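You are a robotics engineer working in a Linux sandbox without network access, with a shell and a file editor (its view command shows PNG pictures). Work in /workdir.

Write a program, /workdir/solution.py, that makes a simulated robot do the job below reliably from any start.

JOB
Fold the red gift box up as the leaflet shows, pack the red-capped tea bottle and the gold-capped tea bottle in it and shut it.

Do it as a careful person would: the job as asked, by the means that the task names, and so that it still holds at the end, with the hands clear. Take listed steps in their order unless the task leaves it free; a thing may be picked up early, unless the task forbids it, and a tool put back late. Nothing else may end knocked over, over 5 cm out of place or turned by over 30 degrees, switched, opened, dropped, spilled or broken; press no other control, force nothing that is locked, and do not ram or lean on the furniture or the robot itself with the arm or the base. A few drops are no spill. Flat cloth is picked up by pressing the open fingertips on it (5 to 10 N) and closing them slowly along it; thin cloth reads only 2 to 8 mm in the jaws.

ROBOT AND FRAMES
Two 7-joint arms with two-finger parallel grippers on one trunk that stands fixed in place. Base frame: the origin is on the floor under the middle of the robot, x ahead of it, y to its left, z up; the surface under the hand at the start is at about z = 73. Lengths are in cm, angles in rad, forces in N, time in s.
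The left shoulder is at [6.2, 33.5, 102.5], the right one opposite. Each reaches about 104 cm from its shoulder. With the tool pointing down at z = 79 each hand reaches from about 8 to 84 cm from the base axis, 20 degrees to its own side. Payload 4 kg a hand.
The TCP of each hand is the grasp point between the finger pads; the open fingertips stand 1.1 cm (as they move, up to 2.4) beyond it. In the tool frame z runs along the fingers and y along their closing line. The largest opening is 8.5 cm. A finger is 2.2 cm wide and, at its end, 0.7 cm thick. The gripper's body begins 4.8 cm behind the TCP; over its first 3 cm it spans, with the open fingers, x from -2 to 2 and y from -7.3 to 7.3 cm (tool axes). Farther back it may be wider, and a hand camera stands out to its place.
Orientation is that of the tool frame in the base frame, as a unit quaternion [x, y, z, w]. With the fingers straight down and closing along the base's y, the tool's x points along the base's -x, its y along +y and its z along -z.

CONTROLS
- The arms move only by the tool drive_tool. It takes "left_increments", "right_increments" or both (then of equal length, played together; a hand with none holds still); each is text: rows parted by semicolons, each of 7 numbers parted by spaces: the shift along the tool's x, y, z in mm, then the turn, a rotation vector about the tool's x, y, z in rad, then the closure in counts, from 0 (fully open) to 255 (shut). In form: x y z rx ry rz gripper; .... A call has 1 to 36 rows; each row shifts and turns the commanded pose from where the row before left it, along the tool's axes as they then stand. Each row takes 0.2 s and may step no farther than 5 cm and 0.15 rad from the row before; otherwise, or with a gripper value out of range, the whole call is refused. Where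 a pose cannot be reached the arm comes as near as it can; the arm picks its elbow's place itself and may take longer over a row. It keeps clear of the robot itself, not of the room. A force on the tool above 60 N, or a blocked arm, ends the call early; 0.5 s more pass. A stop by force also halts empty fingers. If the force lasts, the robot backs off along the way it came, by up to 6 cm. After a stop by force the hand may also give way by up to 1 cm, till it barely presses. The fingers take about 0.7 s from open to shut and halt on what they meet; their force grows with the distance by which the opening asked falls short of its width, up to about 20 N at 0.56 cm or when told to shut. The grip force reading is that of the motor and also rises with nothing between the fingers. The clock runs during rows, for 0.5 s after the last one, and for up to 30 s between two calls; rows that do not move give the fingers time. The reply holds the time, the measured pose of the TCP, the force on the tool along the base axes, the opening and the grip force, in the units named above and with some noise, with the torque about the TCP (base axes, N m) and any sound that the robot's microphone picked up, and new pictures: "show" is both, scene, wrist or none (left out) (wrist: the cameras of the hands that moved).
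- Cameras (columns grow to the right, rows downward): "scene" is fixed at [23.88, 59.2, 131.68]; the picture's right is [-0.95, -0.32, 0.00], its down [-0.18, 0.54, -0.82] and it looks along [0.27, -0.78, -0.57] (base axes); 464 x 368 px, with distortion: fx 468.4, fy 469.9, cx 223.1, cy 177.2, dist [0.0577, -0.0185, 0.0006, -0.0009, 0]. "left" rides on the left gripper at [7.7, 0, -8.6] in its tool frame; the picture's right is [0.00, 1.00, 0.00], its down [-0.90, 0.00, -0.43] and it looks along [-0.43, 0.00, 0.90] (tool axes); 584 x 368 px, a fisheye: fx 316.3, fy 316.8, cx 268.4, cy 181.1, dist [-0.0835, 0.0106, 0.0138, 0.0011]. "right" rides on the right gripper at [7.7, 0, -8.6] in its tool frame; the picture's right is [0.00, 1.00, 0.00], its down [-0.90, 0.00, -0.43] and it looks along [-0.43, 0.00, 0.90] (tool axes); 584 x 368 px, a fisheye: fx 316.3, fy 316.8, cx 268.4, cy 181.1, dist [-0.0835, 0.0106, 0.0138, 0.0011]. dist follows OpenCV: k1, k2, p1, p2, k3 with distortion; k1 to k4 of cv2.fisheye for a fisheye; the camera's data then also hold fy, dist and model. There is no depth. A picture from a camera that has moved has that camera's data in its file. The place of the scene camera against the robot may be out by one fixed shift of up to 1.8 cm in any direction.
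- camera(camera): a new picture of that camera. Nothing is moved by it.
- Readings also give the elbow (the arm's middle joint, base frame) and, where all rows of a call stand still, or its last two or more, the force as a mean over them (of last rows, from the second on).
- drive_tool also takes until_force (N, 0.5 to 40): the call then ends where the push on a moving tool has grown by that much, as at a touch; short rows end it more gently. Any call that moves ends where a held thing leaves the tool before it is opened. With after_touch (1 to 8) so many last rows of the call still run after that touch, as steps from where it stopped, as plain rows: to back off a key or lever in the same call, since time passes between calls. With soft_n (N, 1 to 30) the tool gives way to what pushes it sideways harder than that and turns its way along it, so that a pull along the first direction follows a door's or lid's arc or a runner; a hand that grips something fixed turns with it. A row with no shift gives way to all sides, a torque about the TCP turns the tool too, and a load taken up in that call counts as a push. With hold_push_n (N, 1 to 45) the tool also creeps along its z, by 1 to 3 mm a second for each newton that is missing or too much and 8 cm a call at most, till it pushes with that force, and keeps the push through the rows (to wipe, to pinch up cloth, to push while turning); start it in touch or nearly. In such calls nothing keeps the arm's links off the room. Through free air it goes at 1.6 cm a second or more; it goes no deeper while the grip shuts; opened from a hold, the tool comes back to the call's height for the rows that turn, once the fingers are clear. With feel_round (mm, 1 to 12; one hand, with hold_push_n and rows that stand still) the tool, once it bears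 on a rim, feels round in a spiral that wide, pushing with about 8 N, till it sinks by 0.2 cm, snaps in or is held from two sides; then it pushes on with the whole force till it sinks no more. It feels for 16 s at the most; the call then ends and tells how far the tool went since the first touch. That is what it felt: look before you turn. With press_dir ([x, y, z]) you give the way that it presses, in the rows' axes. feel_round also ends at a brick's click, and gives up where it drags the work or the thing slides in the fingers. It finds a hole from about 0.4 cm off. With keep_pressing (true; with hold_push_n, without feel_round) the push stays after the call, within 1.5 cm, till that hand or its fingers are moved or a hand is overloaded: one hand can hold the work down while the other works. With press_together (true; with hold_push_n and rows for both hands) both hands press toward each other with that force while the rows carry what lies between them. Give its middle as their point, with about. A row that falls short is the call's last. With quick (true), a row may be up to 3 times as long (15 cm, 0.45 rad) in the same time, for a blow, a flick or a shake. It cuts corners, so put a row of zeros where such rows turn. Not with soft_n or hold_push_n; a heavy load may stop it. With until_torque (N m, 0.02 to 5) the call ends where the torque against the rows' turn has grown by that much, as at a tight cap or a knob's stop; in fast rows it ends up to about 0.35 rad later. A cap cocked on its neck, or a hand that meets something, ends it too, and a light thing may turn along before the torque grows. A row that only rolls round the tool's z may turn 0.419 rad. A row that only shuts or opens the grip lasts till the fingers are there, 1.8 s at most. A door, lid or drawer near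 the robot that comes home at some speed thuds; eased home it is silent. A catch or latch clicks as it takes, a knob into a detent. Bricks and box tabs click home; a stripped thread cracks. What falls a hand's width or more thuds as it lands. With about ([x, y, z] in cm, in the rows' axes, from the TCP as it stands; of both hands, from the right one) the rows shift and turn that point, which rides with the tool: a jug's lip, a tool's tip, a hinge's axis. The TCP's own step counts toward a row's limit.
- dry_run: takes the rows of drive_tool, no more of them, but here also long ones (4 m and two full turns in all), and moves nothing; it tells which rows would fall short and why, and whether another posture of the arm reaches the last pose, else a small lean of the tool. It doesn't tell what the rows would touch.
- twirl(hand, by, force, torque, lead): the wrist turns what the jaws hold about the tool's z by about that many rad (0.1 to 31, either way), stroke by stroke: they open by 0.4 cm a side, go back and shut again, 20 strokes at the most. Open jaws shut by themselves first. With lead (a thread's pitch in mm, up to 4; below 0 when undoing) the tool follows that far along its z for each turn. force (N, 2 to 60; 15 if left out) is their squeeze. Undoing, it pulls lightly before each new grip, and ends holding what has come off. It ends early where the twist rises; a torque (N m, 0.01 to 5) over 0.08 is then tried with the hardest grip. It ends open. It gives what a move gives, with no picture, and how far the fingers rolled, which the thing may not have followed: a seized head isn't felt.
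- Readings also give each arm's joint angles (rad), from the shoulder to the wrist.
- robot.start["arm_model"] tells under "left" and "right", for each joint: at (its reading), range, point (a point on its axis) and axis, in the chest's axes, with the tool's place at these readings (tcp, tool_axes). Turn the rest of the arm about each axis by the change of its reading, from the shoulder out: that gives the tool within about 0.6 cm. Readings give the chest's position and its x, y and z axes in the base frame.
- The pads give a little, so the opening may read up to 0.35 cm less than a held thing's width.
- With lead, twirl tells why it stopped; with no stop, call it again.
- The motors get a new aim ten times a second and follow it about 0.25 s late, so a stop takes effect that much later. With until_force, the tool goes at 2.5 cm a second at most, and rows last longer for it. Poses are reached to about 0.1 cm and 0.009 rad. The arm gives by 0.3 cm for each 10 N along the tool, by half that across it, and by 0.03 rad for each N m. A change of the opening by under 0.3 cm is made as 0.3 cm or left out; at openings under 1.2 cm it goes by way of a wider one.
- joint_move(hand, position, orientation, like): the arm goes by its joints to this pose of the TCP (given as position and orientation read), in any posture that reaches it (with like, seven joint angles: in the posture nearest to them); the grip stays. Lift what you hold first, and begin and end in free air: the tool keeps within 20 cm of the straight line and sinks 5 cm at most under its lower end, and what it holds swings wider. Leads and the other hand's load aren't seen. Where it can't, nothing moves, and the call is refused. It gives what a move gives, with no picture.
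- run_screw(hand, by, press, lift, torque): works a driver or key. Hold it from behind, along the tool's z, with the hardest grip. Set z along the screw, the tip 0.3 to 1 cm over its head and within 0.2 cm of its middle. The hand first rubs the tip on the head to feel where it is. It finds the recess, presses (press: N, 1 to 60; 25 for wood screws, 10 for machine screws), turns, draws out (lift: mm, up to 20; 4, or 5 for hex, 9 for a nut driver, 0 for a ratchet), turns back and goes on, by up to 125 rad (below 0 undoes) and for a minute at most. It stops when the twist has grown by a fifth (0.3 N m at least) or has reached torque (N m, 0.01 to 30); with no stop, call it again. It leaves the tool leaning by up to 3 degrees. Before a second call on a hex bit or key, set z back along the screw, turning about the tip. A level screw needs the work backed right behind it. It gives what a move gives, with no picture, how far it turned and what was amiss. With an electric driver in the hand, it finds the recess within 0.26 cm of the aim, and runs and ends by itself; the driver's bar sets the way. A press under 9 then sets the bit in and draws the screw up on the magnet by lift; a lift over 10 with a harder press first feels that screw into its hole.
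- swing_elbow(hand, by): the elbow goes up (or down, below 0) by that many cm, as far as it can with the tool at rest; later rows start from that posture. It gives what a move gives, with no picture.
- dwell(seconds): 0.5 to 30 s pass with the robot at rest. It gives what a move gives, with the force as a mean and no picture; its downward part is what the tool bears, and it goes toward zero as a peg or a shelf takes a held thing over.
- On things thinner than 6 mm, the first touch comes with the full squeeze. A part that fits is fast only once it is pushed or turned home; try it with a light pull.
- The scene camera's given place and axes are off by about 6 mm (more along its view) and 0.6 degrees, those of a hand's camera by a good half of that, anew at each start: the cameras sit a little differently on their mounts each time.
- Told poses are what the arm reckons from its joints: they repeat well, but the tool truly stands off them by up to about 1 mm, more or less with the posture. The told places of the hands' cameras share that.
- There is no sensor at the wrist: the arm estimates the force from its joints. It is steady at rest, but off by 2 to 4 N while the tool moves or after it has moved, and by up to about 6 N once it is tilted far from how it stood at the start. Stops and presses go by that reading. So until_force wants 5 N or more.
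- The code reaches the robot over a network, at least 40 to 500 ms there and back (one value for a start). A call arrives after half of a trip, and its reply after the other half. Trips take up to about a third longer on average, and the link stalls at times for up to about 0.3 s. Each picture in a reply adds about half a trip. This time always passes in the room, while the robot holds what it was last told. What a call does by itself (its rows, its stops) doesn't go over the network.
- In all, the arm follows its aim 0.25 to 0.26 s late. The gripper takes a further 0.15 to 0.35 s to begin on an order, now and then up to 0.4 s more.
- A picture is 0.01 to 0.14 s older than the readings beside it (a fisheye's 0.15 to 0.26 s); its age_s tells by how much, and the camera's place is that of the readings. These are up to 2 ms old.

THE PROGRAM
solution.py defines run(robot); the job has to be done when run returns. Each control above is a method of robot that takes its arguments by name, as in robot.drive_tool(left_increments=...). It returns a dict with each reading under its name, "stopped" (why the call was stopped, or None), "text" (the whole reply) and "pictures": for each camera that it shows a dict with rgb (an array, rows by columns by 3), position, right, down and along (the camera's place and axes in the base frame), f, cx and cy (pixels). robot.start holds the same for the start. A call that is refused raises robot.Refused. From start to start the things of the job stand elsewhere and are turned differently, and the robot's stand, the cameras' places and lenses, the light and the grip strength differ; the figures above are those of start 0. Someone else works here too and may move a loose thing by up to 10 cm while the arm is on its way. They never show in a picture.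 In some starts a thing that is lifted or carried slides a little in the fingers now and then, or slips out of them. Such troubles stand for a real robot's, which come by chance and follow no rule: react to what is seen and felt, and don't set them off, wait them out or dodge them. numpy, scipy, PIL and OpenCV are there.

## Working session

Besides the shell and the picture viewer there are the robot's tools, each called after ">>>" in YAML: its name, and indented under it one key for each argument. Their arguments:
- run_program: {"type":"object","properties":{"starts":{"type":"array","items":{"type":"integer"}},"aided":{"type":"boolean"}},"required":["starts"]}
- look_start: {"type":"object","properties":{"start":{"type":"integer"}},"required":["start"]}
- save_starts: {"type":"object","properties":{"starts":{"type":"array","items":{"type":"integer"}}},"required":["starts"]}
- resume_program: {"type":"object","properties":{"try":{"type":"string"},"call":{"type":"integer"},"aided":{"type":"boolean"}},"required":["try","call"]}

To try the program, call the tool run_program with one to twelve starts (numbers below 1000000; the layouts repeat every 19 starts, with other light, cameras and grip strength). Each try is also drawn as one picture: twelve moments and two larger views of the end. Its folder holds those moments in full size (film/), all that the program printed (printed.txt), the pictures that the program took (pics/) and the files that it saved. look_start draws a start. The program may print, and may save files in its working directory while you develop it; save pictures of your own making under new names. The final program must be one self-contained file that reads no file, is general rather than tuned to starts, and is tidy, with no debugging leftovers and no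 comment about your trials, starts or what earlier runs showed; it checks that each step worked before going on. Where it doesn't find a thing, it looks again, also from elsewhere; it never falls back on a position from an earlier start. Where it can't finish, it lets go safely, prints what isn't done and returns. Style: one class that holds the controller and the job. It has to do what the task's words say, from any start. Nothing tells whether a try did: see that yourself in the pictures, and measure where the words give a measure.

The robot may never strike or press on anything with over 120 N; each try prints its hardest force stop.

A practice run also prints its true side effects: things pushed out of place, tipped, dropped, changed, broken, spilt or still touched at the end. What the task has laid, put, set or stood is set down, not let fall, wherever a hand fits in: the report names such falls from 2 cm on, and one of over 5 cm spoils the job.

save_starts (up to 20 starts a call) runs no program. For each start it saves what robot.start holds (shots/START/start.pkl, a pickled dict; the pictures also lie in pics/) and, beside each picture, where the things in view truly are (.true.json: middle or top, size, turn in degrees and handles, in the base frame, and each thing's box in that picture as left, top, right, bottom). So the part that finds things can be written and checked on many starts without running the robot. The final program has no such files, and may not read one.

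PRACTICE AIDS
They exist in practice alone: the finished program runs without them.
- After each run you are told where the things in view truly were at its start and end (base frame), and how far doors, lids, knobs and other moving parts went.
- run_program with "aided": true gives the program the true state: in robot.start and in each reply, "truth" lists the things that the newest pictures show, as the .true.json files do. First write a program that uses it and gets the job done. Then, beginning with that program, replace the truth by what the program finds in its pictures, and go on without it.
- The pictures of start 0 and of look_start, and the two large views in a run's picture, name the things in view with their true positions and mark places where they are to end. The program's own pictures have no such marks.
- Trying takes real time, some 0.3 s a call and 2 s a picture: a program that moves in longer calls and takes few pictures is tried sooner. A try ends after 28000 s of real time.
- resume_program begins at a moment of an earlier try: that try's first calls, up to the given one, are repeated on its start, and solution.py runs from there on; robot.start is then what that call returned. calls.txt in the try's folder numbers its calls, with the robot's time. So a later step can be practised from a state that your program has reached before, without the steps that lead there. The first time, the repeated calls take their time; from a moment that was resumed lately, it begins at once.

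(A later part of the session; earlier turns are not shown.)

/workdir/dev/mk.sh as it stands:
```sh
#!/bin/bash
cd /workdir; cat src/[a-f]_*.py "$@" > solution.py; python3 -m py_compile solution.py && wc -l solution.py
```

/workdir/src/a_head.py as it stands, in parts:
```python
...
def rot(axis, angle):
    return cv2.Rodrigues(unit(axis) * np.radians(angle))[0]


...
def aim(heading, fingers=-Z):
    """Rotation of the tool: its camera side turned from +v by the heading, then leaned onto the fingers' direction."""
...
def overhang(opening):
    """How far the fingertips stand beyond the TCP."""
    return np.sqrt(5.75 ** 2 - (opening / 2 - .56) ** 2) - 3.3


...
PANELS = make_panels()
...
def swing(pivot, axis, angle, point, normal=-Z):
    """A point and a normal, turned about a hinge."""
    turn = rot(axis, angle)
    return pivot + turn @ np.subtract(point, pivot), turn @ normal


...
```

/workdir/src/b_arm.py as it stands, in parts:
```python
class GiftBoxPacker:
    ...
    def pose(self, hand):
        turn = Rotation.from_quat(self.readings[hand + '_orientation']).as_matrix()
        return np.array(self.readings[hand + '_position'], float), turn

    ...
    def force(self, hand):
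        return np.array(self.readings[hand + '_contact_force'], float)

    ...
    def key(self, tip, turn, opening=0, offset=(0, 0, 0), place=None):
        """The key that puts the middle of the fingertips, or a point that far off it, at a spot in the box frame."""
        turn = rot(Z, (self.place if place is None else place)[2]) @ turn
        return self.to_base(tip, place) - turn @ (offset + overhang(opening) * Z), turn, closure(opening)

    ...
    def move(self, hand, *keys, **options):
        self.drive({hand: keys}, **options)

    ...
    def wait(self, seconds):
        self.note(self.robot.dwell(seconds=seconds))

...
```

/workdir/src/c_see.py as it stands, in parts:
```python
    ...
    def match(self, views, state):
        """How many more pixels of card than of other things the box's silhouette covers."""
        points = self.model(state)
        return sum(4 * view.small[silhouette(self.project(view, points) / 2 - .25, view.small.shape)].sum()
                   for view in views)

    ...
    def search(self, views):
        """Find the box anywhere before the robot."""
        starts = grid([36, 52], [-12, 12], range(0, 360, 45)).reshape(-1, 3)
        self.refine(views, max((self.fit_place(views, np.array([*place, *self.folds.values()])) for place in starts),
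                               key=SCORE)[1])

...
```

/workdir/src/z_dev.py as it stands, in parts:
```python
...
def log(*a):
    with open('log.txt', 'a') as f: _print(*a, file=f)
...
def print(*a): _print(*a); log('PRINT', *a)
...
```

>>> run_program:
  starts: [713,104,354,593,191,6,7,553]
  aided: true

```text
start 713: the program ran to its end; ended at 461 s after 167 calls; force stops 0; side effects: none; picture: runs/069_start713/film.png
truly, at the start (base frame, cm): red gift box middle [50.4, 1.8, 73.1], turned -124.0 degrees; red-capped tea bottle middle [41.2, 30.9, 80.3], turned 153.0 degrees; red gift box inside top [50.7, 1.5, 73.3], turned -124.0 degrees; gold-capped tea bottle middle [62.4, -30.9, 80.3], turned 143.0 degrees; red bottle cap middle [41.2, 30.9, 87.2], turned 153.0 degrees; red gift box left inner wall middle [61.6, 18.7, 73.1], turned to 0.0 degrees (shut 90.0, open 0.0); red gift box left front ear middle [48.9, 17.5, 73.1], turned to -0.0 degrees (shut 90.0, open 0.0); red gift box left wall top middle [59.6, 15.7, 73.1], turned to 0.0 degrees (shut 90.0, open 0.0); red gift box left outer wall middle [57.6, 12.6, 73.1], turned to 0.0 degrees (shut 90.0, open 0.0); red gift box left back ear middle [65.5, 6.6, 73.1], turned to 0.0 degrees (shut 90.0, open 0.0); red gift box front wall middle [42.0, 7.3, 73.1], turned to 0.0 degrees (shut 90.0, open 0.0); ice tube middle [56.0, 61.5, 76.3], turned -90.0 degrees; red tasting sign middle [47.0, 62.0, 77.4], turned -90.0 degrees; ice tube cap middle [64.5, 61.5, 73.8], turned -90.0 degrees; tap button middle [41.5, 63.7, 74.8], turned -90.0 degrees; red gift box back wall middle [58.8, -3.8, 73.1], turned to -0.0 degrees (shut 90.0, open 0.0)
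truly, at the end (base frame, cm): red gift box middle [53.4, 0.7, 73.1], turned -131.0 degrees; red-capped tea bottle middle [62.9, 45.1, 80.3], turned 153.0 degrees; red gift box inside top [53.7, 0.4, 73.3], turned -131.0 degrees; gold-capped tea bottle middle [63.0, -43.9, 80.3], turned 146.0 degrees; gold bottle cap middle [63.0, -43.9, 87.2], turned 146.0 degrees; red gift box left front ear middle [53.9, 16.5, 73.2], turned to 0.0 degrees (shut 90.0, open 0.0); red gift box front wall middle [45.8, 7.2, 73.2], turned to 0.0 degrees (shut 90.0, open 0.0); red gift box right back ear middle [52.9, -15.1, 73.2], turned to 0.0 degrees (shut 90.0, open 0.0); red gift box right lid wing middle [61.4, -20.7, 73.2], turned to 0.0 degrees (shut 90.0, open 0.0); red gift box left outer wall middle [61.9, 10.6, 73.2], turned to 0.0 degrees (shut 90.0, open 0.0); red gift box right wall top middle [42.5, -12.0, 73.2], turned to 0.0 degrees (shut 90.0, open 0.0); red gift box right inner wall middle [40.2, -14.7, 73.2], turned to 0.0 degrees (shut 90.0, open 0.0); red gift box right outer wall middle [44.9, -9.2, 73.2], turned to 0.0 degrees (shut 90.0, open 0.0); red gift box left wall top middle [64.3, 13.4, 73.2], turned to 0.0 degrees (shut 90.0, open 0.0); red gift box back wall middle [61.0, -5.9, 73.1], turned to -0.0 degrees (shut 90.0, open 0.0); red gift box lid middle [68.5, -12.3, 73.1], turned to 0.0 degrees (shut 90.0, open 0.0)
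truly, parts that move: red gift box left inner wall turns from 90 (shut) to 0 (open) degrees: 0 at the start, 0 to 0 on the way, -0 at the end; red gift box left front ear turns from 90 (shut) to 0 (open) degrees: -0 at the start, -0 to -0 on the way, 0 at the end; red gift box left wall top turns from 90 (shut) to 0 (open) degrees: 0 at the start, 0 to 0 on the way, 0 at the end; red gift box left outer wall turns from 90 (shut) to 0 (open) degrees: 0 at the start, 0 to 0.1 on the way, 0 at the end; red gift box left back ear turns from 90 (shut) to 0 (open) degrees: 0 at the start, 0 to 0 on the way, 0 at the end; red gift box front wall turns from 90 (shut) to 0 (open) degrees: 0 at the start, 0 to 3.6 on the way, 0 at the end; red gift box back wall turns from 90 (shut) to 0 (open) degrees: -0 at the start, -0 to -0 on the way, -0 at the end; red gift box right front ear turns from 90 (shut) to 0 (open) degrees: -0 at the start, -0 to 0.1 on the way, 0.1 at the end
Stopped: could not fold the front wall up. Not done: fold the box up, pack the bottles, shut the box.

start 104: the program ran to its end; ended at 746 s after 288 calls; force stops 0; side effects: none; picture: runs/069_start104/film.png
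truly, at the start (base frame, cm): red gift box middle [42.7, 0.8, 73.1], turned -85.0 degrees; red-capped tea bottle middle [49.4, 37.6, 80.3], turned -170.0 degrees; red gift box inside top [43.1, 0.8, 73.3], turned -85.0 degrees; gold-capped tea bottle middle [70.6, -25.3, 80.3], turned -93.0 degrees; red bottle cap middle [49.4, 37.6, 87.2], turned -170.0 degrees; yellow lane tag middle [50.5, -72.7, 75.7], turned -90.0 degrees; tag rack middle [50.5, -81.5, 73.9], turned -90.0 degrees; red gift box left inner wall middle [40.8, 21.0, 73.1], turned to 0.0 degrees (shut 90.0, open 0.0); red gift box left wall top middle [41.2, 17.4, 73.1], turned to 0.0 degrees (shut 90.0, open 0.0); red gift box left back ear middle [51.4, 14.0, 73.1], turned to 0.0 degrees (shut 90.0, open 0.0); red gift box left outer wall middle [41.5, 13.7, 73.1], turned to 0.0 degrees (shut 90.0, open 0.0); red gift box left lid wing middle [61.7, 13.7, 73.1], turned to 0.0 degrees (shut 90.0, open 0.0); red gift box left front ear middle [31.7, 12.1, 73.1], turned to -0.0 degrees (shut 90.0, open 0.0); red gift box back wall middle [52.8, 1.8, 73.1], turned to -0.0 degrees (shut 90.0, open 0.0); red gift box lid middle [62.6, 2.7, 73.1], turned to -0.0 degrees (shut 90.0, open 0.0); red gift box front wall middle [32.8, -0.2, 73.1], turned to 0.0 degrees (shut 90.0, open 0.0)
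truly, at the end (base frame, cm): red gift box middle [36.5, 3.1, 73.2], turned -78.0 degrees; red-capped tea bottle middle [62.8, 45.2, 80.3], turned -170.0 degrees; red gift box inside top [36.9, 3.2, 73.3], turned -78.0 degrees; gold-capped tea bottle middle [62.9, -44.3, 80.3], turned -95.0 degrees; red gift box left inner wall middle [32.1, 23.0, 73.2], turned to 0.0 degrees (shut 90.0, open 0.0); red gift box left wall top middle [32.9, 19.4, 73.2], turned to 0.0 degrees (shut 90.0, open 0.0); red gift box left back ear middle [43.5, 17.3, 73.2], turned to 0.0 degrees (shut 90.0, open 0.0); red gift box right front ear middle [31.9, -10.5, 76.3], turned to -1.2 degrees (shut 90.0, open 0.0); red gift box left front ear middle [26.6, 13.6, 76.3], turned to -1.2 degrees (shut 90.0, open 0.0); red gift box right back ear middle [48.8, -6.8, 73.2], turned to 0.3 degrees (shut 90.0, open 0.0); red gift box right wall top middle [40.1, -13.2, 73.2], turned to 0.0 degrees (shut 90.0, open 0.0); red gift box right inner wall middle [40.8, -16.7, 73.2], turned to -0.0 degrees (shut 90.0, open 0.0); red gift box left outer wall middle [33.7, 15.8, 73.2], turned to -0.0 degrees (shut 90.0, open 0.0); red gift box right outer wall middle [39.3, -9.6, 73.2], turned to 0.0 degrees (shut 90.0, open 0.0); red bottle cap middle [62.8, 45.2, 87.2], turned -170.0 degrees; red gift box left lid wing middle [53.7, 18.2, 73.2], turned to 0.1 degrees (shut 90.0, open 0.0)
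truly, parts that move: red gift box left inner wall turns from 90 (shut) to 0 (open) degrees: 0 at the start, 0 to 0 on the way, 0 at the end; red gift box left wall top turns from 90 (shut) to 0 (open) degrees: 0 at the start, 0 to 0 on the way, 0 at the end; red gift box left back ear turns from 90 (shut) to 0 (open) degrees: 0 at the start, 0 to 0 on the way, 0 at the end; red gift box left outer wall turns from 90 (shut) to 0 (open) degrees: 0 at the start, 0 to 0 on the way, -0 at the end; red gift box left lid wing turns from 90 (shut) to 0 (open) degrees: 0 at the start, 0 to 0.1 on the way, 0.1 at the end; red gift box left front ear turns from 90 (shut) to 0 (open) degrees: -0 at the start, -1.3 to 0.1 on the way, -1.2 at the end; red gift box back wall turns from 90 (shut) to 0 (open) degrees: -0 at the start, -0 to -0 on the way, -0 at the end; red gift box lid turns from 90 (shut) to 0 (open) degrees: -0 at the start, -0 to -0 on the way, 0 at the end
Stopped: could not crease the tuck. Not done: fold the box up, pack the bottles, shut the box.

start 354: the program ran to its end; ended at 502 s after 199 calls; force stops 0; side effects: none; picture: runs/069_start354/film.png
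truly, at the start (base frame, cm): red gift box middle [41.5, 5.2, 73.1], turned -87.0 degrees; red-capped tea bottle middle [52.2, 29.7, 80.3], turned 90.0 degrees; red gift box inside top [41.9, 5.2, 73.3], turned -87.0 degrees; gold-capped tea bottle middle [59.8, -26.5, 80.3], turned 177.0 degrees; red bottle cap middle [52.2, 29.7, 87.2], turned 90.0 degrees; yellow lane tag middle [45.5, -72.7, 75.7], turned -90.0 degrees; red gift box left back ear middle [50.8, 17.9, 73.1], turned to 0.0 degrees (shut 90.0, open 0.0); red gift box left outer wall middle [40.9, 18.1, 73.1], turned to 0.0 degrees (shut 90.0, open 0.0); red gift box left wall top middle [40.7, 21.8, 73.1], turned to 0.0 degrees (shut 90.0, open 0.0); red gift box left lid wing middle [61.0, 17.1, 73.1], turned to 0.0 degrees (shut 90.0, open 0.0); red gift box left inner wall middle [40.5, 25.4, 73.1], turned to 0.0 degrees (shut 90.0, open 0.0); tag rack middle [45.5, -81.5, 73.9], turned -90.0 degrees; red gift box back wall middle [51.5, 5.6, 73.1], turned to -0.0 degrees (shut 90.0, open 0.0); red gift box lid middle [61.4, 6.1, 73.1], turned to -0.0 degrees (shut 90.0, open 0.0); red gift box left front ear middle [31.0, 17.0, 73.1], turned to -0.0 degrees (shut 90.0, open 0.0); red gift box front wall middle [31.5, 4.7, 73.1], turned to 0.0 degrees (shut 90.0, open 0.0)
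truly, at the end (base frame, cm): red gift box middle [34.7, 5.1, 73.2], turned -87.0 degrees; red-capped tea bottle middle [63.0, 45.1, 80.3], turned 97.0 degrees; red gift box inside top [35.1, 5.1, 73.3], turned -87.0 degrees; gold-capped tea bottle middle [62.8, -44.6, 80.3], turned 178.0 degrees; red gift box left front ear middle [26.7, 17.0, 76.3], turned to -1.3 degrees (shut 90.0, open 0.0); red gift box left inner wall middle [33.7, 25.4, 73.2], turned to 0.0 degrees (shut 90.0, open 0.0); red gift box left wall top middle [33.9, 21.8, 73.2], turned to 0.0 degrees (shut 90.0, open 0.0); red gift box left outer wall middle [34.1, 18.1, 73.2], turned to 0.0 degrees (shut 90.0, open 0.0); red gift box right front ear middle [28.0, -7.6, 76.3], turned to -1.3 degrees (shut 90.0, open 0.0); red gift box right inner wall middle [35.8, -15.2, 73.2], turned to -0.0 degrees (shut 90.0, open 0.0); red gift box right wall top middle [35.6, -11.5, 73.2], turned to -0.0 degrees (shut 90.0, open 0.0); red gift box right back ear middle [45.3, -6.7, 73.2], turned to 0.2 degrees (shut 90.0, open 0.0); red gift box right outer wall middle [35.4, -7.9, 73.2], turned to 0.1 degrees (shut 90.0, open 0.0); red gift box left back ear middle [44.0, 17.9, 73.2], turned to 0.1 degrees (shut 90.0, open 0.0); red gift box right lid wing middle [55.2, -2.2, 75.7], turned to 93.0 degrees (shut 90.0, open 0.0); red gift box front wall middle [27.4, 4.7, 76.4], turned to 78.9 degrees (shut 90.0, open 0.0)
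truly, parts that move: red gift box left back ear turns from 90 (shut) to 0 (open) degrees: 0 at the start, 0 to 0.1 on the way, 0.1 at the end; red gift box left outer wall turns from 90 (shut) to 0 (open) degrees: 0 at the start, 0 to 0.1 on the way, 0 at the end; red gift box left wall top turns from 90 (shut) to 0 (open) degrees: 0 at the start, 0 to 0 on the way, 0 at the end; red gift box left lid wing turns from 90 (shut) to 0 (open) degrees: 0 at the start, 0 to 158.8 on the way, 93.6 at the end; red gift box left inner wall turns from 90 (shut) to 0 (open) degrees: 0 at the start, 0 to 0 on the way, 0 at the end; red gift box back wall turns from 90 (shut) to 0 (open) degrees: -0 at the start, -0 to -0 on the way, -0 at the end; red gift box lid turns from 90 (shut) to 0 (open) degrees: -0 at the start, -0 to -0 on the way, 0 at the end; red gift box left front ear turns from 90 (shut) to 0 (open) degrees: -0 at the start, -1.9 to 0.1 on the way, -1.3 at the end

start 593: the program ran to its end; ended at 408 s after 166 calls; force stops 0; side effects: none; picture: runs/069_start593/film.png
truly, at the start (base frame, cm): red gift box middle [49.6, -1.2, 73.1], turned -45.0 degrees; red-capped tea bottle middle [39.3, 37.4, 80.3], turned 105.0 degrees; red gift box inside top [49.8, -0.9, 73.3], turned -45.0 degrees; gold-capped tea bottle middle [48.9, -31.0, 80.3], turned -44.0 degrees; gold bottle cap middle [48.9, -31.0, 87.2], turned -44.0 degrees; red bottle cap middle [39.3, 37.4, 87.2], turned 105.0 degrees; red gift box right front ear middle [51.2, -16.9, 73.1], turned to -0.0 degrees (shut 90.0, open 0.0); red gift box right outer wall middle [58.7, -10.4, 73.1], turned to 0.0 degrees (shut 90.0, open 0.0); red gift box right wall top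 middle [61.3, -13.0, 73.1], turned to 0.0 degrees (shut 90.0, open 0.0); red gift box right inner wall middle [63.9, -15.6, 73.1], turned to 0.0 degrees (shut 90.0, open 0.0); red gift box front wall middle [42.4, -8.3, 73.1], turned to 0.0 degrees (shut 90.0, open 0.0); red gift box left lid wing middle [56.0, 20.8, 73.1], turned to 0.0 degrees (shut 90.0, open 0.0); red gift box left back ear middle [47.9, 14.5, 73.1], turned to 0.0 degrees (shut 90.0, open 0.0); red gift box right back ear middle [65.3, -3.0, 73.1], turned to 0.0 degrees (shut 90.0, open 0.0); red gift box left inner wall middle [35.2, 13.2, 73.1], turned to 0.0 degrees (shut 90.0, open 0.0); red gift box left wall top middle [37.8, 10.6, 73.1], turned to 0.0 degrees (shut 90.0, open 0.0)
truly, at the end (base frame, cm): red gift box middle [52.6, 0.5, 73.2], turned -36.0 degrees; red-capped tea bottle middle [62.8, 45.0, 80.3], turned 105.0 degrees; red gift box inside top [52.8, 0.8, 73.3], turned -36.0 degrees; gold-capped tea bottle middle [62.9, -44.0, 80.3], turned -44.0 degrees; red bottle cap middle [62.8, 45.0, 87.2], turned 105.0 degrees; red gift box left back ear middle [48.4, 15.8, 73.2], turned to 0.0 degrees (shut 90.0, open 0.0); red gift box right front ear middle [56.8, -14.7, 73.2], turned to 0.0 degrees (shut 90.0, open 0.0); red gift box left lid wing middle [55.4, 23.2, 73.2], turned to 0.0 degrees (shut 90.0, open 0.0); red gift box front wall middle [46.7, -7.6, 73.2], turned to 0.1 degrees (shut 90.0, open 0.0); red gift box left inner wall middle [36.1, 12.4, 73.2], turned to 0.0 degrees (shut 90.0, open 0.0); red gift box left wall top middle [39.0, 10.3, 73.2], turned to 0.0 degrees (shut 90.0, open 0.0); red gift box right outer wall middle [63.1, -7.1, 73.2], turned to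 0.0 degrees (shut 90.0, open 0.0); red gift box left outer wall middle [42.0, 8.1, 73.2], turned to 0.0 degrees (shut 90.0, open 0.0); red gift box right wall top middle [66.1, -9.2, 73.2], turned to -0.0 degrees (shut 90.0, open 0.0); gold bottle cap middle [62.9, -44.0, 87.2], turned -44.0 degrees; red gift box right inner wall middle [69.0, -11.4, 73.2], turned to -0.0 degrees (shut 90.0, open 0.0)
truly, parts that move: red gift box right front ear turns from 90 (shut) to 0 (open) degrees: -0 at the start, -0 to -0 on the way, 0 at the end; red gift box right outer wall turns from 90 (shut) to 0 (open) degrees: 0 at the start, 0 to 0 on the way, 0 at the end; red gift box right wall top turns from 90 (shut) to 0 (open) degrees: 0 at the start, 0 to 0 on the way, -0 at the end; red gift box right inner wall turns from 90 (shut) to 0 (open) degrees: 0 at the start, 0 to 0 on the way, -0 at the end; red gift box front wall turns from 90 (shut) to 0 (open) degrees: 0 at the start, 0 to 3.6 on the way, 0.1 at the end; red gift box left lid wing turns from 90 (shut) to 0 (open) degrees: 0 at the start, 0 to 0 on the way, 0 at the end; red gift box left back ear turns from 90 (shut) to 0 (open) degrees: 0 at the start, 0 to 0 on the way, 0 at the end; red gift box right back ear turns from 90 (shut) to 0 (open) degrees: 0 at the start, 0 to 0 on the way, 0 at the end
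Stopped: could not fold the front wall up. Not done: fold the box up, pack the bottles, shut the box.

start 191: the program ran to its end; ended at 563 s after 198 calls; force stops 0; side effects: none; picture: runs/069_start191/film.png
truly, at the start (base frame, cm): red gift box middle [48.9, 3.2, 73.1], turned -178.0 degrees; red-capped tea bottle middle [57.6, 35.8, 80.3], turned 145.0 degrees; red gift box inside top [48.9, 2.8, 73.3], turned -178.0 degrees; gold-capped tea bottle middle [52.3, -40.4, 80.3], turned 162.0 degrees; gold bottle cap middle [52.3, -40.4, 87.2], turned 162.0 degrees; red gift box lid middle [49.6, -16.7, 73.1], turned to 0.0 degrees (shut 90.0, open 0.0); red gift box tuck flap middle [49.9, -26.2, 73.1], turned to -0.0 degrees (shut 90.0, open 0.0); red gift box left lid wing middle [60.6, -16.5, 73.1], turned to 0.0 degrees (shut 90.0, open 0.0); red gift box back wall middle [49.2, -6.8, 73.1], turned to -0.0 degrees (shut 90.0, open 0.0); red gift box right lid wing middle [38.6, -17.2, 73.1], turned to 0.0 degrees (shut 90.0, open 0.0); red bottle cap middle [57.6, 35.8, 87.2], turned 145.0 degrees; red gift box left back ear middle [61.5, -6.3, 73.1], turned to 0.0 degrees (shut 90.0, open 0.0); red gift box right back ear middle [36.9, -7.1, 73.1], turned to 0.0 degrees (shut 90.0, open 0.0); red gift box front wall middle [48.6, 13.2, 73.1], turned to 0.0 degrees (shut 90.0, open 0.0); red gift box right front ear middle [36.3, 12.7, 73.1], turned to -0.0 degrees (shut 90.0, open 0.0); red gift box left outer wall middle [61.9, 3.7, 73.1], turned to 0.0 degrees (shut 90.0, open 0.0)
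truly, at the end (base frame, cm): red gift box middle [34.1, 4.3, 73.2], turned -83.0 degrees; red-capped tea bottle middle [63.1, 45.0, 80.3], turned 146.0 degrees; red gift box inside top [34.5, 4.3, 73.3], turned -83.0 degrees; gold-capped tea bottle middle [62.9, -43.9, 80.3], turned 161.0 degrees; red gift box left front ear middle [25.2, 15.5, 76.3], turned to -0.5 degrees (shut 90.0, open 0.0); red gift box left inner wall middle [31.5, 24.4, 73.2], turned to 0.0 degrees (shut 90.0, open 0.0); red gift box left wall top middle [31.9, 20.8, 73.2], turned to -0.0 degrees (shut 90.0, open 0.0); red gift box right front ear middle [28.3, -8.9, 76.3], turned to -0.5 degrees (shut 90.0, open 0.0); red gift box left outer wall middle [32.4, 17.2, 73.2], turned to 0.0 degrees (shut 90.0, open 0.0); red gift box right wall top middle [36.2, -12.3, 73.2], turned to 0.0 degrees (shut 90.0, open 0.0); red gift box right inner wall middle [36.7, -15.9, 73.2], turned to -0.0 degrees (shut 90.0, open 0.0); red gift box right outer wall middle [35.7, -8.6, 73.2], turned to 0.0 degrees (shut 90.0, open 0.0); red gift box left back ear middle [42.3, 17.8, 73.2], turned to 0.5 degrees (shut 90.0, open 0.0); red gift box right back ear middle [45.5, -6.7, 73.2], turned to 0.1 degrees (shut 90.0, open 0.0); red gift box right lid wing middle [55.0, -1.4, 75.7], turned to 94.1 degrees (shut 90.0, open 0.0); red gift box front wall middle [26.7, 3.3, 76.4], turned to 78.2 degrees (shut 90.0, open 0.0)
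truly, parts that move: red gift box lid turns from 90 (shut) to 0 (open) degrees: 0 at the start, 0 to 0 on the way, 0 at the end; red gift box tuck flap turns from 90 (shut) to 0 (open) degrees: -0 at the start, -0 to 142.9 on the way, 83.8 at the end; red gift box left lid wing turns from 90 (shut) to 0 (open) degrees: 0 at the start, 0 to 158.3 on the way, 93.1 at the end; red gift box back wall turns from 90 (shut) to 0 (open) degrees: -0 at the start, -0 to -0 on the way, -0 at the end; red gift box right lid wing turns from 90 (shut) to 0 (open) degrees: 0 at the start, 0 to 158.7 on the way, 94.1 at the end; red gift box left back ear turns from 90 (shut) to 0 (open) degrees: 0 at the start, 0 to 0.5 on the way, 0.5 at the end; red gift box right back ear turns from 90 (shut) to 0 (open) degrees: 0 at the start, 0 to 0.1 on the way, 0.1 at the end; red gift box front wall turns from 90 (shut) to 0 (open) degrees: 0 at the start, 0 to 134.5 on the way, 78.2 at the end

start 6: the program ran to its end; ended at 410 s after 160 calls; force stops 0; side effects: none; picture: runs/069_start6/film.png
truly, at the start (base frame, cm): red gift box middle [38.4, -10.1, 73.1], turned -91.0 degrees; red-capped tea bottle middle [50.7, 30.4, 80.3], turned -56.0 degrees; red gift box inside top [38.8, -10.2, 73.3], turned -91.0 degrees; gold-capped tea bottle middle [49.0, -41.9, 80.3], turned 115.0 degrees; gold bottle cap middle [49.0, -41.9, 87.2], turned 115.0 degrees; red bottle cap middle [50.7, 30.4, 87.2], turned -56.0 degrees; red gift box right inner wall middle [38.0, -30.5, 73.1], turned to 0.0 degrees (shut 90.0, open 0.0); red gift box right back ear middle [48.1, -22.7, 73.1], turned to 0.0 degrees (shut 90.0, open 0.0); red gift box right wall top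 middle [38.0, -26.8, 73.1], turned to 0.0 degrees (shut 90.0, open 0.0); red gift box right outer wall middle [38.1, -23.1, 73.1], turned to 0.0 degrees (shut 90.0, open 0.0); red gift box left inner wall middle [38.9, 10.2, 73.1], turned to 0.0 degrees (shut 90.0, open 0.0); red gift box right lid wing middle [58.2, -21.6, 73.1], turned to 0.0 degrees (shut 90.0, open 0.0); red gift box left wall top middle [38.8, 6.5, 73.1], turned to 0.0 degrees (shut 90.0, open 0.0); red gift box left outer wall middle [38.7, 2.9, 73.1], turned to 0.0 degrees (shut 90.0, open 0.0); red gift box left back ear middle [48.6, 1.9, 73.1], turned to 0.0 degrees (shut 90.0, open 0.0); red gift box left front ear middle [28.8, 2.4, 73.1], turned to -0.0 degrees (shut 90.0, open 0.0)
truly, at the end (base frame, cm): red gift box middle [34.7, 5.5, 73.2], turned -87.0 degrees; red-capped tea bottle middle [63.0, 45.1, 80.3], turned -55.0 degrees; red gift box inside top [35.1, 5.5, 73.3], turned -87.0 degrees; gold-capped tea bottle middle [62.9, -45.0, 80.3], turned 115.0 degrees; red gift box left front ear middle [26.7, 17.4, 76.3], turned to 0.0 degrees (shut 90.0, open 0.0); red gift box left inner wall middle [33.8, 25.7, 73.2], turned to -0.0 degrees (shut 90.0, open 0.0); red gift box left wall top middle [34.0, 22.1, 73.2], turned to 0.0 degrees (shut 90.0, open 0.0); red gift box left outer wall middle [34.1, 18.4, 73.2], turned to 0.1 degrees (shut 90.0, open 0.0); red gift box right front ear middle [27.9, -7.2, 76.3], turned to 0.0 degrees (shut 90.0, open 0.0); red gift box right inner wall middle [35.7, -14.8, 73.2], turned to 0.0 degrees (shut 90.0, open 0.0); red gift box right wall top middle [35.5, -11.2, 73.2], turned to 0.0 degrees (shut 90.0, open 0.0); red gift box right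 back ear middle [45.2, -6.4, 73.2], turned to 0.1 degrees (shut 90.0, open 0.0); red gift box right outer wall middle [35.3, -7.5, 73.2], turned to 0.0 degrees (shut 90.0, open 0.0); red gift box left back ear middle [44.1, 18.2, 73.2], turned to 0.1 degrees (shut 90.0, open 0.0); red gift box right lid wing middle [55.2, -1.9, 75.7], turned to 93.7 degrees (shut 90.0, open 0.0); red gift box front wall middle [27.3, 5.1, 76.4], turned to 77.1 degrees (shut 90.0, open 0.0)
truly, parts that move: red gift box right inner wall turns from 90 (shut) to 0 (open) degrees: 0 at the start, 0 to 0 on the way, 0 at the end; red gift box right back ear turns from 90 (shut) to 0 (open) degrees: 0 at the start, 0 to 0.1 on the way, 0.1 at the end; red gift box right wall top turns from 90 (shut) to 0 (open) degrees: 0 at the start, 0 to 0 on the way, 0 at the end; red gift box right outer wall turns from 90 (shut) to 0 (open) degrees: 0 at the start, 0 to 0 on the way, 0 at the end; red gift box left inner wall turns from 90 (shut) to 0 (open) degrees: 0 at the start, 0 to 0 on the way, -0 at the end; red gift box right lid wing turns from 90 (shut) to 0 (open) degrees: 0 at the start, 0 to 159.8 on the way, 93.7 at the end; red gift box left wall top turns from 90 (shut) to 0 (open) degrees: 0 at the start, 0 to 0 on the way, 0 at the end; red gift box left outer wall turns from 90 (shut) to 0 (open) degrees: 0 at the start, 0 to 0.1 on the way, 0.1 at the end

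start 7: the program ran to its end; ended at 704 s after 272 calls; force stops 0; side effects: none; picture: runs/069_start7/film.png
truly, at the start (base frame, cm): red gift box middle [44.2, 6.6, 73.1], turned -89.0 degrees; red-capped tea bottle middle [60.7, 25.6, 80.3], turned 123.0 degrees; red gift box inside top [44.6, 6.7, 73.3], turned -89.0 degrees; gold-capped tea bottle middle [71.3, -30.5, 80.3], turned 16.0 degrees; red bottle cap middle [60.7, 25.6, 87.2], turned 123.0 degrees; gold bottle cap middle [71.3, -30.5, 87.2], turned 16.0 degrees; red gift box right inner wall middle [44.7, -13.7, 73.1], turned to 0.0 degrees (shut 90.0, open 0.0); red gift box right wall top middle [44.7, -10.0, 73.1], turned to 0.0 degrees (shut 90.0, open 0.0); red gift box right back ear middle [54.5, -5.4, 73.1], turned to 0.0 degrees (shut 90.0, open 0.0); red gift box right outer wall middle [44.6, -6.3, 73.1], turned to 0.0 degrees (shut 90.0, open 0.0); red gift box right lid wing middle [64.6, -3.9, 73.1], turned to 0.0 degrees (shut 90.0, open 0.0); red gift box left inner wall middle [43.8, 27.0, 73.1], turned to 0.0 degrees (shut 90.0, open 0.0); red gift box left wall top middle [43.8, 23.3, 73.1], turned to 0.0 degrees (shut 90.0, open 0.0); red gift box right front ear middle [34.6, -5.9, 73.1], turned to -0.0 degrees (shut 90.0, open 0.0); red gift box left outer wall middle [43.9, 19.6, 73.1], turned to 0.0 degrees (shut 90.0, open 0.0); red gift box left back ear middle [53.9, 19.2, 73.1], turned to 0.0 degrees (shut 90.0, open 0.0)
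truly, at the end (base frame, cm): red gift box middle [37.0, 4.0, 73.2], turned -81.0 degrees; red-capped tea bottle middle [62.9, 45.1, 80.3], turned 123.0 degrees; red gift box inside top [37.4, 4.0, 73.3], turned -81.0 degrees; gold-capped tea bottle middle [62.9, -39.5, 80.3], turned 16.0 degrees; red gift box left front ear middle [27.8, 15.0, 76.3], turned to -1.1 degrees (shut 90.0, open 0.0); red gift box left inner wall middle [33.9, 24.0, 73.2], turned to 0.0 degrees (shut 90.0, open 0.0); red gift box left wall top middle [34.4, 20.5, 73.2], turned to 0.0 degrees (shut 90.0, open 0.0); red gift box right front ear middle [31.6, -9.3, 76.3], turned to -1.1 degrees (shut 90.0, open 0.0); red gift box left outer wall middle [35.0, 16.8, 73.2], turned to 0.0 degrees (shut 90.0, open 0.0); red gift box right wall top middle [39.6, -12.5, 73.2], turned to -0.0 degrees (shut 90.0, open 0.0); red gift box right inner wall middle [40.1, -16.1, 73.2], turned to -0.0 degrees (shut 90.0, open 0.0); red gift box right outer wall middle [39.0, -8.9, 73.2], turned to 0.0 degrees (shut 90.0, open 0.0); red gift box left back ear middle [44.9, 17.7, 73.2], turned to 0.1 degrees (shut 90.0, open 0.0); red gift box right back ear middle [48.7, -6.7, 73.2], turned to 0.1 degrees (shut 90.0, open 0.0); red gift box right lid wing middle [58.1, -1.2, 75.7], turned to 93.6 degrees (shut 90.0, open 0.0); red gift box left lid wing middle [55.5, 15.3, 75.7], turned to 93.7 degrees (shut 90.0, open 0.0)
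truly, parts that move: red gift box right inner wall turns from 90 (shut) to 0 (open) degrees: 0 at the start, 0 to 0 on the way, -0 at the end; red gift box right wall top turns from 90 (shut) to 0 (open) degrees: 0 at the start, 0 to 0 on the way, -0 at the end; red gift box right back ear turns from 90 (shut) to 0 (open) degrees: 0 at the start, 0 to 0.1 on the way, 0.1 at the end; red gift box right outer wall turns from 90 (shut) to 0 (open) degrees: 0 at the start, 0 to 0.1 on the way, 0 at the end; red gift box right lid wing turns from 90 (shut) to 0 (open) degrees: 0 at the start, 0 to 158.7 on the way, 93.6 at the end; red gift box left inner wall turns from 90 (shut) to 0 (open) degrees: 0 at the start, 0 to 0 on the way, 0 at the end; red gift box left wall top turns from 90 (shut) to 0 (open) degrees: 0 at the start, 0 to 0 on the way, 0 at the end; red gift box right front ear turns from 90 (shut) to 0 (open) degrees: -0 at the start, -2.7 to -0 on the way, -1.1 at the end

start 553: the program ran to its end; ended at 630 s after 237 calls; force stops 0; side effects: none; picture: runs/069_start553/film.png
truly, at the start (base frame, cm): red gift box middle [46.3, 5.4, 73.1], turned -88.0 degrees; red-capped tea bottle middle [64.8, 30.3, 80.3], turned 122.0 degrees; red gift box inside top [46.7, 5.4, 73.3], turned -88.0 degrees; gold-capped tea bottle middle [43.6, -25.8, 80.3], turned -37.0 degrees; gold bottle cap middle [43.6, -25.8, 87.2], turned -37.0 degrees; red bottle cap middle [64.8, 30.3, 87.2], turned 122.0 degrees; red gift box right inner wall middle [46.9, -14.9, 73.1], turned to 0.0 degrees (shut 90.0, open 0.0); red gift box right wall top middle [46.8, -11.2, 73.1], turned to 0.0 degrees (shut 90.0, open 0.0); red gift box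 right outer wall middle [46.6, -7.6, 73.1], turned to 0.0 degrees (shut 90.0, open 0.0); red gift box right back ear middle [56.5, -6.6, 73.1], turned to 0.0 degrees (shut 90.0, open 0.0); red gift box left wall top middle [45.8, 22.1, 73.1], turned to 0.0 degrees (shut 90.0, open 0.0); red gift box left outer wall middle [45.9, 18.4, 73.1], turned to 0.0 degrees (shut 90.0, open 0.0); red gift box left inner wall middle [45.7, 25.7, 73.1], turned to 0.0 degrees (shut 90.0, open 0.0); red gift box left back ear middle [55.8, 18.0, 73.1], turned to 0.0 degrees (shut 90.0, open 0.0); red gift box right front ear middle [36.7, -7.2, 73.1], turned to -0.0 degrees (shut 90.0, open 0.0); red gift box right lid wing middle [66.7, -5.0, 73.1], turned to 0.0 degrees (shut 90.0, open 0.0)
truly, at the end (base frame, cm): red gift box middle [37.1, 4.2, 73.2], turned -82.0 degrees; red-capped tea bottle middle [62.9, 45.0, 80.3], turned 121.0 degrees; red gift box inside top [37.5, 4.3, 73.3], turned -82.0 degrees; gold-capped tea bottle middle [62.7, -39.6, 80.3], turned -36.0 degrees; red gift box left front ear middle [28.1, 15.4, 76.3], turned to -1.2 degrees (shut 90.0, open 0.0); red gift box left inner wall middle [34.4, 24.4, 73.2], turned to -0.0 degrees (shut 90.0, open 0.0); red gift box left wall top middle [34.9, 20.8, 73.2], turned to 0.0 degrees (shut 90.0, open 0.0); red gift box right front ear middle [31.4, -9.0, 76.3], turned to -1.2 degrees (shut 90.0, open 0.0); red gift box left outer wall middle [35.4, 17.1, 73.2], turned to 0.0 degrees (shut 90.0, open 0.0); red gift box right wall top middle [39.3, -12.3, 73.2], turned to 0.0 degrees (shut 90.0, open 0.0); red gift box right inner wall middle [39.8, -15.9, 73.2], turned to -0.0 degrees (shut 90.0, open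 0.0); red gift box right outer wall middle [38.8, -8.7, 73.2], turned to -0.0 degrees (shut 90.0, open 0.0); red gift box left back ear middle [45.3, 17.7, 73.2], turned to 0.0 degrees (shut 90.0, open 0.0); red gift box right back ear middle [48.6, -6.7, 73.2], turned to 0.1 degrees (shut 90.0, open 0.0); red gift box right lid wing middle [58.1, -1.4, 75.7], turned to 93.3 degrees (shut 90.0, open 0.0); red gift box front wall middle [29.8, 3.2, 76.4], turned to 78.5 degrees (shut 90.0, open 0.0)
truly, parts that move: red gift box right inner wall turns from 90 (shut) to 0 (open) degrees: 0 at the start, 0 to 0 on the way, -0 at the end; red gift box right wall top turns from 90 (shut) to 0 (open) degrees: 0 at the start, 0 to 0 on the way, 0 at the end; red gift box right outer wall turns from 90 (shut) to 0 (open) degrees: 0 at the start, 0 to 0.1 on the way, -0 at the end; red gift box right back ear turns from 90 (shut) to 0 (open) degrees: 0 at the start, 0 to 0.1 on the way, 0.1 at the end; red gift box left wall top turns from 90 (shut) to 0 (open) degrees: 0 at the start, 0 to 0 on the way, 0 at the end; red gift box left outer wall turns from 90 (shut) to 0 (open) degrees: 0 at the start, 0 to 0 on the way, 0 at the end; red gift box left inner wall turns from 90 (shut) to 0 (open) degrees: 0 at the start, 0 to 0 on the way, -0 at the end; red gift box left back ear turns from 90 (shut) to 0 (open) degrees: 0 at the start, 0 to 0 on the way, 0 at the end
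```

```bash
cd /workdir && cat > dev/prise.py <<'EOF'
import glob,re,sys
for d in sorted(glob.glob('/workdir/runs/%s*'%sys.argv[1]),key=lambda d:int(d.split('start')[-1])):
    L=open(d+'/log.txt').read().split('\n'); out=[]; prev=None
    for l in L:
        m=re.match(r'\[(\d+) ',l)
        if m and ' take:' in l: look=m[1]
        if m and ' prise:' in l: prev=l
        elif m and prev:
            ok=re.search(r'(\w+)=(\d\d)',prev.split('|')[1]); out.append(ok[0] if ok else 'FAIL@'+look); prev=None
    print(d.split('/')[-1],*out,'| short',sum('out of reach' in l for l in L),*[l[6:90] for l in L if l.startswith('PRINT While')])
EOF
python3 dev/prise.py 069
```

```text
069_start6 FAIL@55 fwall=59 FAIL@98 tuck=65 Lwing=68 Rwing=68 | short 0
069_start7 FAIL@55 FAIL@72 FAIL@89 FAIL@106 FAIL@123 fwall=65 FAIL@165 FAIL@180 FAIL@195 FAIL@210 tuck=62 Lwing=68 Rwing=68 | short 0
069_start104 FAIL@55 FAIL@72 FAIL@89 FAIL@106 FAIL@123 FAIL@140 fwall=61 FAIL@182 FAIL@197 FAIL@212 FAIL@227 FAIL@242 FAIL@257 FAIL@272 | short 0
069_start191 FAIL@47 FAIL@63 fwall=63 FAIL@106 FAIL@121 FAIL@136 tuck=64 Lwing=64 Rwing=64 | short 0
069_start354 FAIL@60 FAIL@77 FAIL@94 fwall=62 FAIL@137 tuck=63 Lwing=62 Rwing=68 | short 0
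069_start553 FAIL@51 FAIL@68 FAIL@85 FAIL@102 fwall=60 FAIL@144 FAIL@159 FAIL@174 tuck=64 Lwing=62 Rwing=63 | short 0
069_start593 FAIL@47 FAIL@64 FAIL@80 FAIL@97 FAIL@114 FAIL@131 FAIL@148 | short 0
069_start713 FAIL@47 FAIL@64 FAIL@81 FAIL@98 FAIL@115 FAIL@132 FAIL@149 | short 0
```

```bash
cd /workdir && grep -h "prise:\|hold:6.5" runs/069_start713/log.txt | cut -c1-120 | head -10; echo; grep -h "prise:" runs/069_start104/log.txt | cut -c1-120 | sed -n 21,40p; echo;  grep -h "prise:" runs/060_start104/log.txt | cut -c1-120 | sed -n 1,24p
```

```text
[50 128s] hold:635 R(-0.1 2.0 0.7) F(5 -3 27) | 
[51 130s] prise:646 L(-4.9 -15.8 0.9) F(0 -1 -1) | 
[52 133s] prise:647 L(-5.0 -14.0 -0.0) F(-2 -15 8) | @50.8,1.6,-124
[53 136s] prise:648 L(-5.1 -14.0 0.3) F(-3 -12 -1) | fwall=3
[54 142s] prise:649 L(-4.9 -10.5 5.5) F(0 -2 0) | @50.9,1.6,-125 fwall=0
[67 175s] hold:635 R(-0.1 2.1 0.7) F(6 -3 28) | 
[68 177s] prise:646 L(-5.0 -15.8 1.0) F(-0 -1 1) | 
[69 180s] prise:647 L(-5.0 -14.1 -0.1) F(-2 -14 8) | @51.2,1.5,-125
[70 184s] prise:648 L(-5.1 -13.9 0.3) F(-1 -11 -0) | @51.3,1.4,-126 fwall=3
[71 189s] prise:649 L(-4.9 -10.5 5.5) F(-1 -1 0) | fwall=0

[144 348s] prise:646 R(5.0 -15.8 1.0) F(2 2 -1) | 
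[145 351s] prise:647 R(5.1 -13.9 -0.1) F(2 -13 6) | @47.9,0.7,-79
[146 354s] prise:648 R(5.1 -13.9 0.3) F(1 -10 -2) | fwall=3
[147 359s] prise:649 R(5.0 -10.4 5.5) F(2 1 -1) | fwall=0
[160 393s] prise:646 R(5.0 -15.7 1.0) F(1 1 -2) | 
[161 396s] prise:647 R(5.0 -14.3 -0.1) F(1 -17 8) | 
[162 399s] prise:648 R(5.0 -14.2 0.3) F(-0 -16 -2) | fwall=3
[163 404s] prise:649 R(5.0 -11.0 5.8) F(2 -10 10) | fwall=61
[186 458s] prise:646 L(-4.0 34.8 1.0) F(0 -0 1) | 
[187 461s] prise:647 L(-4.5 33.2 0.4) F(-3 14 -0) | @37.7,5.6,-88 tuck=4
[188 464s] prise:648 L(-4.5 33.2 0.9) F(-3 13 -1) | tuck=10
[189 469s] prise:649 L(-4.0 29.8 5.1) F(1 1 0) | tuck=0
[201 500s] prise:646 L(-4.0 34.8 1.0) F(-0 1 0) | 
[202 502s] prise:647 L(-4.4 33.3 0.4) F(-3 15 -0) | @37.5,5.3,-86 tuck=4
[203 506s] prise:648 L(-4.5 33.1 0.9) F(-4 14 -2) | tuck=9
[204 512s] prise:649 L(-4.0 29.8 5.0) F(-1 0 -1) | tuck=0
[216 542s] prise:646 L(-3.9 34.8 1.0) F(0 -0 0) | 
[217 545s] prise:647 L(-4.5 33.2 0.3) F(-4 14 0) | @37.2,4.8,-84 tuck=5
[218 548s] prise:648 L(-4.5 33.1 0.9) F(-4 13 -1) | tuck=10
[219 553s] prise:649 L(-4.0 29.8 5.1) F(1 -0 -2) | tuck=0

[59 128s] prise:646 R(5.0 -15.7 1.0) F(0 -0 -2) | 
[60 131s] prise:647 R(5.0 -14.0 -0.1) F(3 -7 2) | @45.8,0.9,-84
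[61 132s] prise:648 R(5.1 -13.9 0.2) F(1 -6 -2) | fwall=2
[62 133s] prise:649 R(5.0 -15.4 0.4) F(0 2 -0) | fwall=1
[63 136s] prise:650 R(5.1 -13.9 -0.1) F(2 -11 2) | 
[64 141s] prise:651 R(5.0 -10.3 5.6) F(1 1 -1) | @46.1,0.9,-83
[78 175s] prise:646 R(5.0 -15.7 1.0) F(1 1 -1) | 
[79 178s] prise:647 R(5.1 -13.9 -0.1) F(2 -7 2) | @46.3,0.8,-82
[80 179s] prise:648 R(5.1 -13.9 0.3) F(2 -5 -3) | fwall=3
[81 180s] prise:649 R(5.0 -15.4 0.4) F(1 2 -2) | fwall=1
[82 183s] prise:650 R(5.1 -13.7 -0.1) F(0 -11 2) | @46.5,0.8,-82
[83 188s] prise:651 R(5.0 -10.7 5.6) F(2 -5 1) | fwall=58
[107 244s] prise:646 L(-3.9 34.8 1.0) F(0 -1 -1) | 
[108 246s] prise:647 L(-4.3 33.4 0.3) F(-2 12 -0) | @37.8,5.8,-88 tuck=4
[109 248s] prise:648 L(-4.3 33.3 0.7) F(-3 10 -1) | tuck=8
[110 249s] prise:649 L(-4.0 34.6 0.5) F(-0 -1 -0) | tuck=1
[111 252s] prise:650 L(-4.4 33.1 0.3) F(-3 14 -0) | @37.6,5.5,-87 tuck=4
[112 257s] prise:651 L(-3.9 29.8 5.1) F(-0 1 0) | tuck=0
[125 290s] prise:646 L(-4.0 34.8 1.0) F(-0 0 -1) | 
[126 293s] prise:647 L(-4.3 33.4 0.3) F(-1 12 0) | @37.5,5.3,-86 tuck=5
[127 294s] prise:648 L(-4.3 33.4 0.7) F(-2 12 -1) | tuck=8
[128 296s] prise:649 L(-4.0 34.6 0.4) F(-1 -0 -0) | tuck=3
[129 298s] prise:650 L(-4.3 33.1 0.3) F(-2 13 -1) | @37.3,4.9,-85 tuck=6
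[130 304s] prise:651 L(-4.2 30.0 5.1) F(-1 3 -1) | tuck=62
```

```bash
cd /workdir && cat > /tmp/r.py <<'EOF'
@guarded
def run(robot):
    s = resume(robot, '065_start713', 47)
    hand = 'left'; side = -1; turn = aim(0); edge = (-5, -13.35); preload = 1.3
    _, pivot, axis, _ = PANELS['front wall']; inward = np.cross(axis, Z)
    def at(angle, push, height=0.):
        return s.key(swing(pivot, axis, angle, [*edge, 0])[0] + inward * (push - 1.1) + Z * height, turn)
    def tell(what):
        p, R = s.pose(hand); tip = p + R[:, 2] * overhang(0); B = rot(Z, s.place[2])
        log('   P', what, 'tip z %.3f' % (tip[2] - 73), 'wall', s.robot.true['front wall']['now'], B.T @ s.force(hand), 'q', s.readings['left_joint angles'], 'elbow', s.readings['left_elbow'], 'grip', s.readings['left_opening'], s.readings['left_finger_force'])
    s.goal[hand] = at(5.2, preload)
    s.wait(.5); tell('start')
    s.move(hand, at(5.2, preload), still=23, show='wrist'); tell('24 still rows')
    s.move(hand, *[at(a, preload) for a in np.linspace(5.2, 10, 25)[1:]], show='wrist'); tell('24 small rows')
    s.move(hand, *[at(a, preload) for a in np.linspace(10, 55, 12)[1:]], step=.4, show='wrist'); tell('rest')
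EOF
dev/mk.sh src/z_dev.py src/r.py /tmp/r.py
```

```text
1336 solution.py
```

>>> resume_program:
  try: "069_start713"
  call: 53
  aided: true

```text
start 713: the program ran to its end; ended at 157 s after 7 calls; force stops 0; side effects: gift box is still touched; picture: runs/070_start713/film.png
truly, at the start (base frame, cm): red gift box middle [50.4, 1.8, 73.1], turned -124.0 degrees; red-capped tea bottle middle [41.2, 30.9, 80.3], turned 153.0 degrees; red gift box inside top [50.7, 1.5, 73.3], turned -124.0 degrees; gold-capped tea bottle middle [62.4, -30.9, 80.3], turned 143.0 degrees; red bottle cap middle [41.2, 30.9, 87.2], turned 153.0 degrees; red gift box left inner wall middle [61.6, 18.7, 73.1], turned to 0.0 degrees (shut 90.0, open 0.0); red gift box left front ear middle [48.9, 17.5, 73.1], turned to -0.0 degrees (shut 90.0, open 0.0); red gift box left wall top middle [59.6, 15.7, 73.1], turned to 0.0 degrees (shut 90.0, open 0.0); red gift box left outer wall middle [57.6, 12.6, 73.1], turned to 0.0 degrees (shut 90.0, open 0.0); red gift box left back ear middle [65.5, 6.6, 73.1], turned to 0.0 degrees (shut 90.0, open 0.0); red gift box front wall middle [42.0, 7.3, 73.1], turned to 0.0 degrees (shut 90.0, open 0.0); ice tube middle [56.0, 61.5, 76.3], turned -90.0 degrees; red tasting sign middle [47.0, 62.0, 77.4], turned -90.0 degrees; ice tube cap middle [64.5, 61.5, 73.8], turned -90.0 degrees; tap button middle [41.5, 63.7, 74.8], turned -90.0 degrees; red gift box back wall middle [58.8, -3.8, 73.1], turned to -0.0 degrees (shut 90.0, open 0.0)
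truly, at the end (base frame, cm): red gift box middle [50.8, 1.6, 73.1], turned -124.0 degrees; red-capped tea bottle middle [62.9, 45.1, 80.3], turned 153.0 degrees; red gift box inside top [51.2, 1.4, 73.3], turned -124.0 degrees; gold-capped tea bottle middle [63.0, -43.9, 80.3], turned 146.0 degrees; red gift box back wall middle [59.1, -4.1, 73.1], turned to 0.0 degrees (shut 90.0, open 0.0); red gift box front wall middle [42.6, 7.3, 73.2], turned to 0.0 degrees (shut 90.0, open 0.0); red gift box left front ear middle [49.6, 17.4, 73.2], turned to 0.0 degrees (shut 90.0, open 0.0); red gift box right outer wall middle [43.5, -9.1, 73.2], turned to 0.0 degrees (shut 90.0, open 0.0); red gift box left outer wall middle [58.2, 12.3, 73.2], turned to 0.0 degrees (shut 90.0, open 0.0); red gift box right back ear middle [52.1, -14.1, 73.2], turned to 0.0 degrees (shut 90.0, open 0.0); red gift box left back ear middle [66.0, 6.2, 73.2], turned to 0.0 degrees (shut 90.0, open 0.0); red gift box right wall top middle [41.4, -12.1, 73.2], turned to 0.0 degrees (shut 90.0, open 0.0); red gift box left wall top middle [60.3, 15.4, 73.2], turned to -0.0 degrees (shut 90.0, open 0.0); red gift box right front ear middle [35.7, -2.9, 73.2], turned to 0.0 degrees (shut 90.0, open 0.0); red gift box lid middle [67.3, -9.7, 73.1], turned to -0.0 degrees (shut 90.0, open 0.0); red gift box right inner wall middle [39.4, -15.1, 73.2], turned to 0.0 degrees (shut 90.0, open 0.0)
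truly, parts that move: red gift box left inner wall turns from 90 (shut) to 0 (open) degrees: 0 at the start, 0 to 0 on the way, 0 at the end; red gift box left front ear turns from 90 (shut) to 0 (open) degrees: -0 at the start, -0 to -0 on the way, 0 at the end; red gift box left wall top turns from 90 (shut) to 0 (open) degrees: 0 at the start, 0 to 0 on the way, -0 at the end; red gift box left outer wall turns from 90 (shut) to 0 (open) degrees: 0 at the start, 0 to 0 on the way, 0 at the end; red gift box left back ear turns from 90 (shut) to 0 (open) degrees: 0 at the start, 0 to 0 on the way, 0 at the end; red gift box front wall turns from 90 (shut) to 0 (open) degrees: 0 at the start, 0 to 6.9 on the way, 0 at the end; red gift box back wall turns from 90 (shut) to 0 (open) degrees: -0 at the start, -0 to -0 on the way, 0 at the end; red gift box right front ear turns from 90 (shut) to 0 (open) degrees: -0 at the start, -0 to -0 on the way, 0 at the end
```

```bash
cd /workdir && cut -c1-230 runs/070*/log.txt | tail -9
```

```text
   ! taken
[51 140s] run:1333 | 
   P start tip z 0.348 wall 3.3 [ -2.78 -12.28  -0.9 ] q [0.602, 0.695, 0.148, 1.986, -0.194, 0.49, 0.267] elbow [28.6, 18.22, 134.71] grip 0.0 24.3
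[52 145s] run:1334 L(-5.0 -14.0 0.4) F(-3 -12 -1) | 
   P 24 still rows tip z 0.358 wall 3.3 [ -2.95 -12.03  -0.6 ] q [0.602, 0.695, 0.148, 1.986, -0.194, 0.49, 0.267] elbow [28.6, 18.22, 134.71] grip 0.0 25.1
[53 151s] run:1335 L(-5.0 -13.9 0.8) F(-2 -12 -1) | fwall=7
   P 24 small rows tip z 0.798 wall 6.9 [ -2.45 -12.06  -1.2 ] q [0.604, 0.686, 0.15, 1.983, -0.192, 0.504, 0.264] elbow [28.31, 18.31, 135.01] grip 0.0 24.8
[54 156s] run:1336 L(-4.9 -10.6 5.4) F(1 0 1) | fwall=0
   P rest tip z 5.437 wall 0.0 [1.47 0.5  0.8 ] q [0.639, 0.623, 0.197, 1.868, -0.187, 0.663, 0.251] elbow [26.09, 18.69, 136.59] grip 0.0 27.7
```

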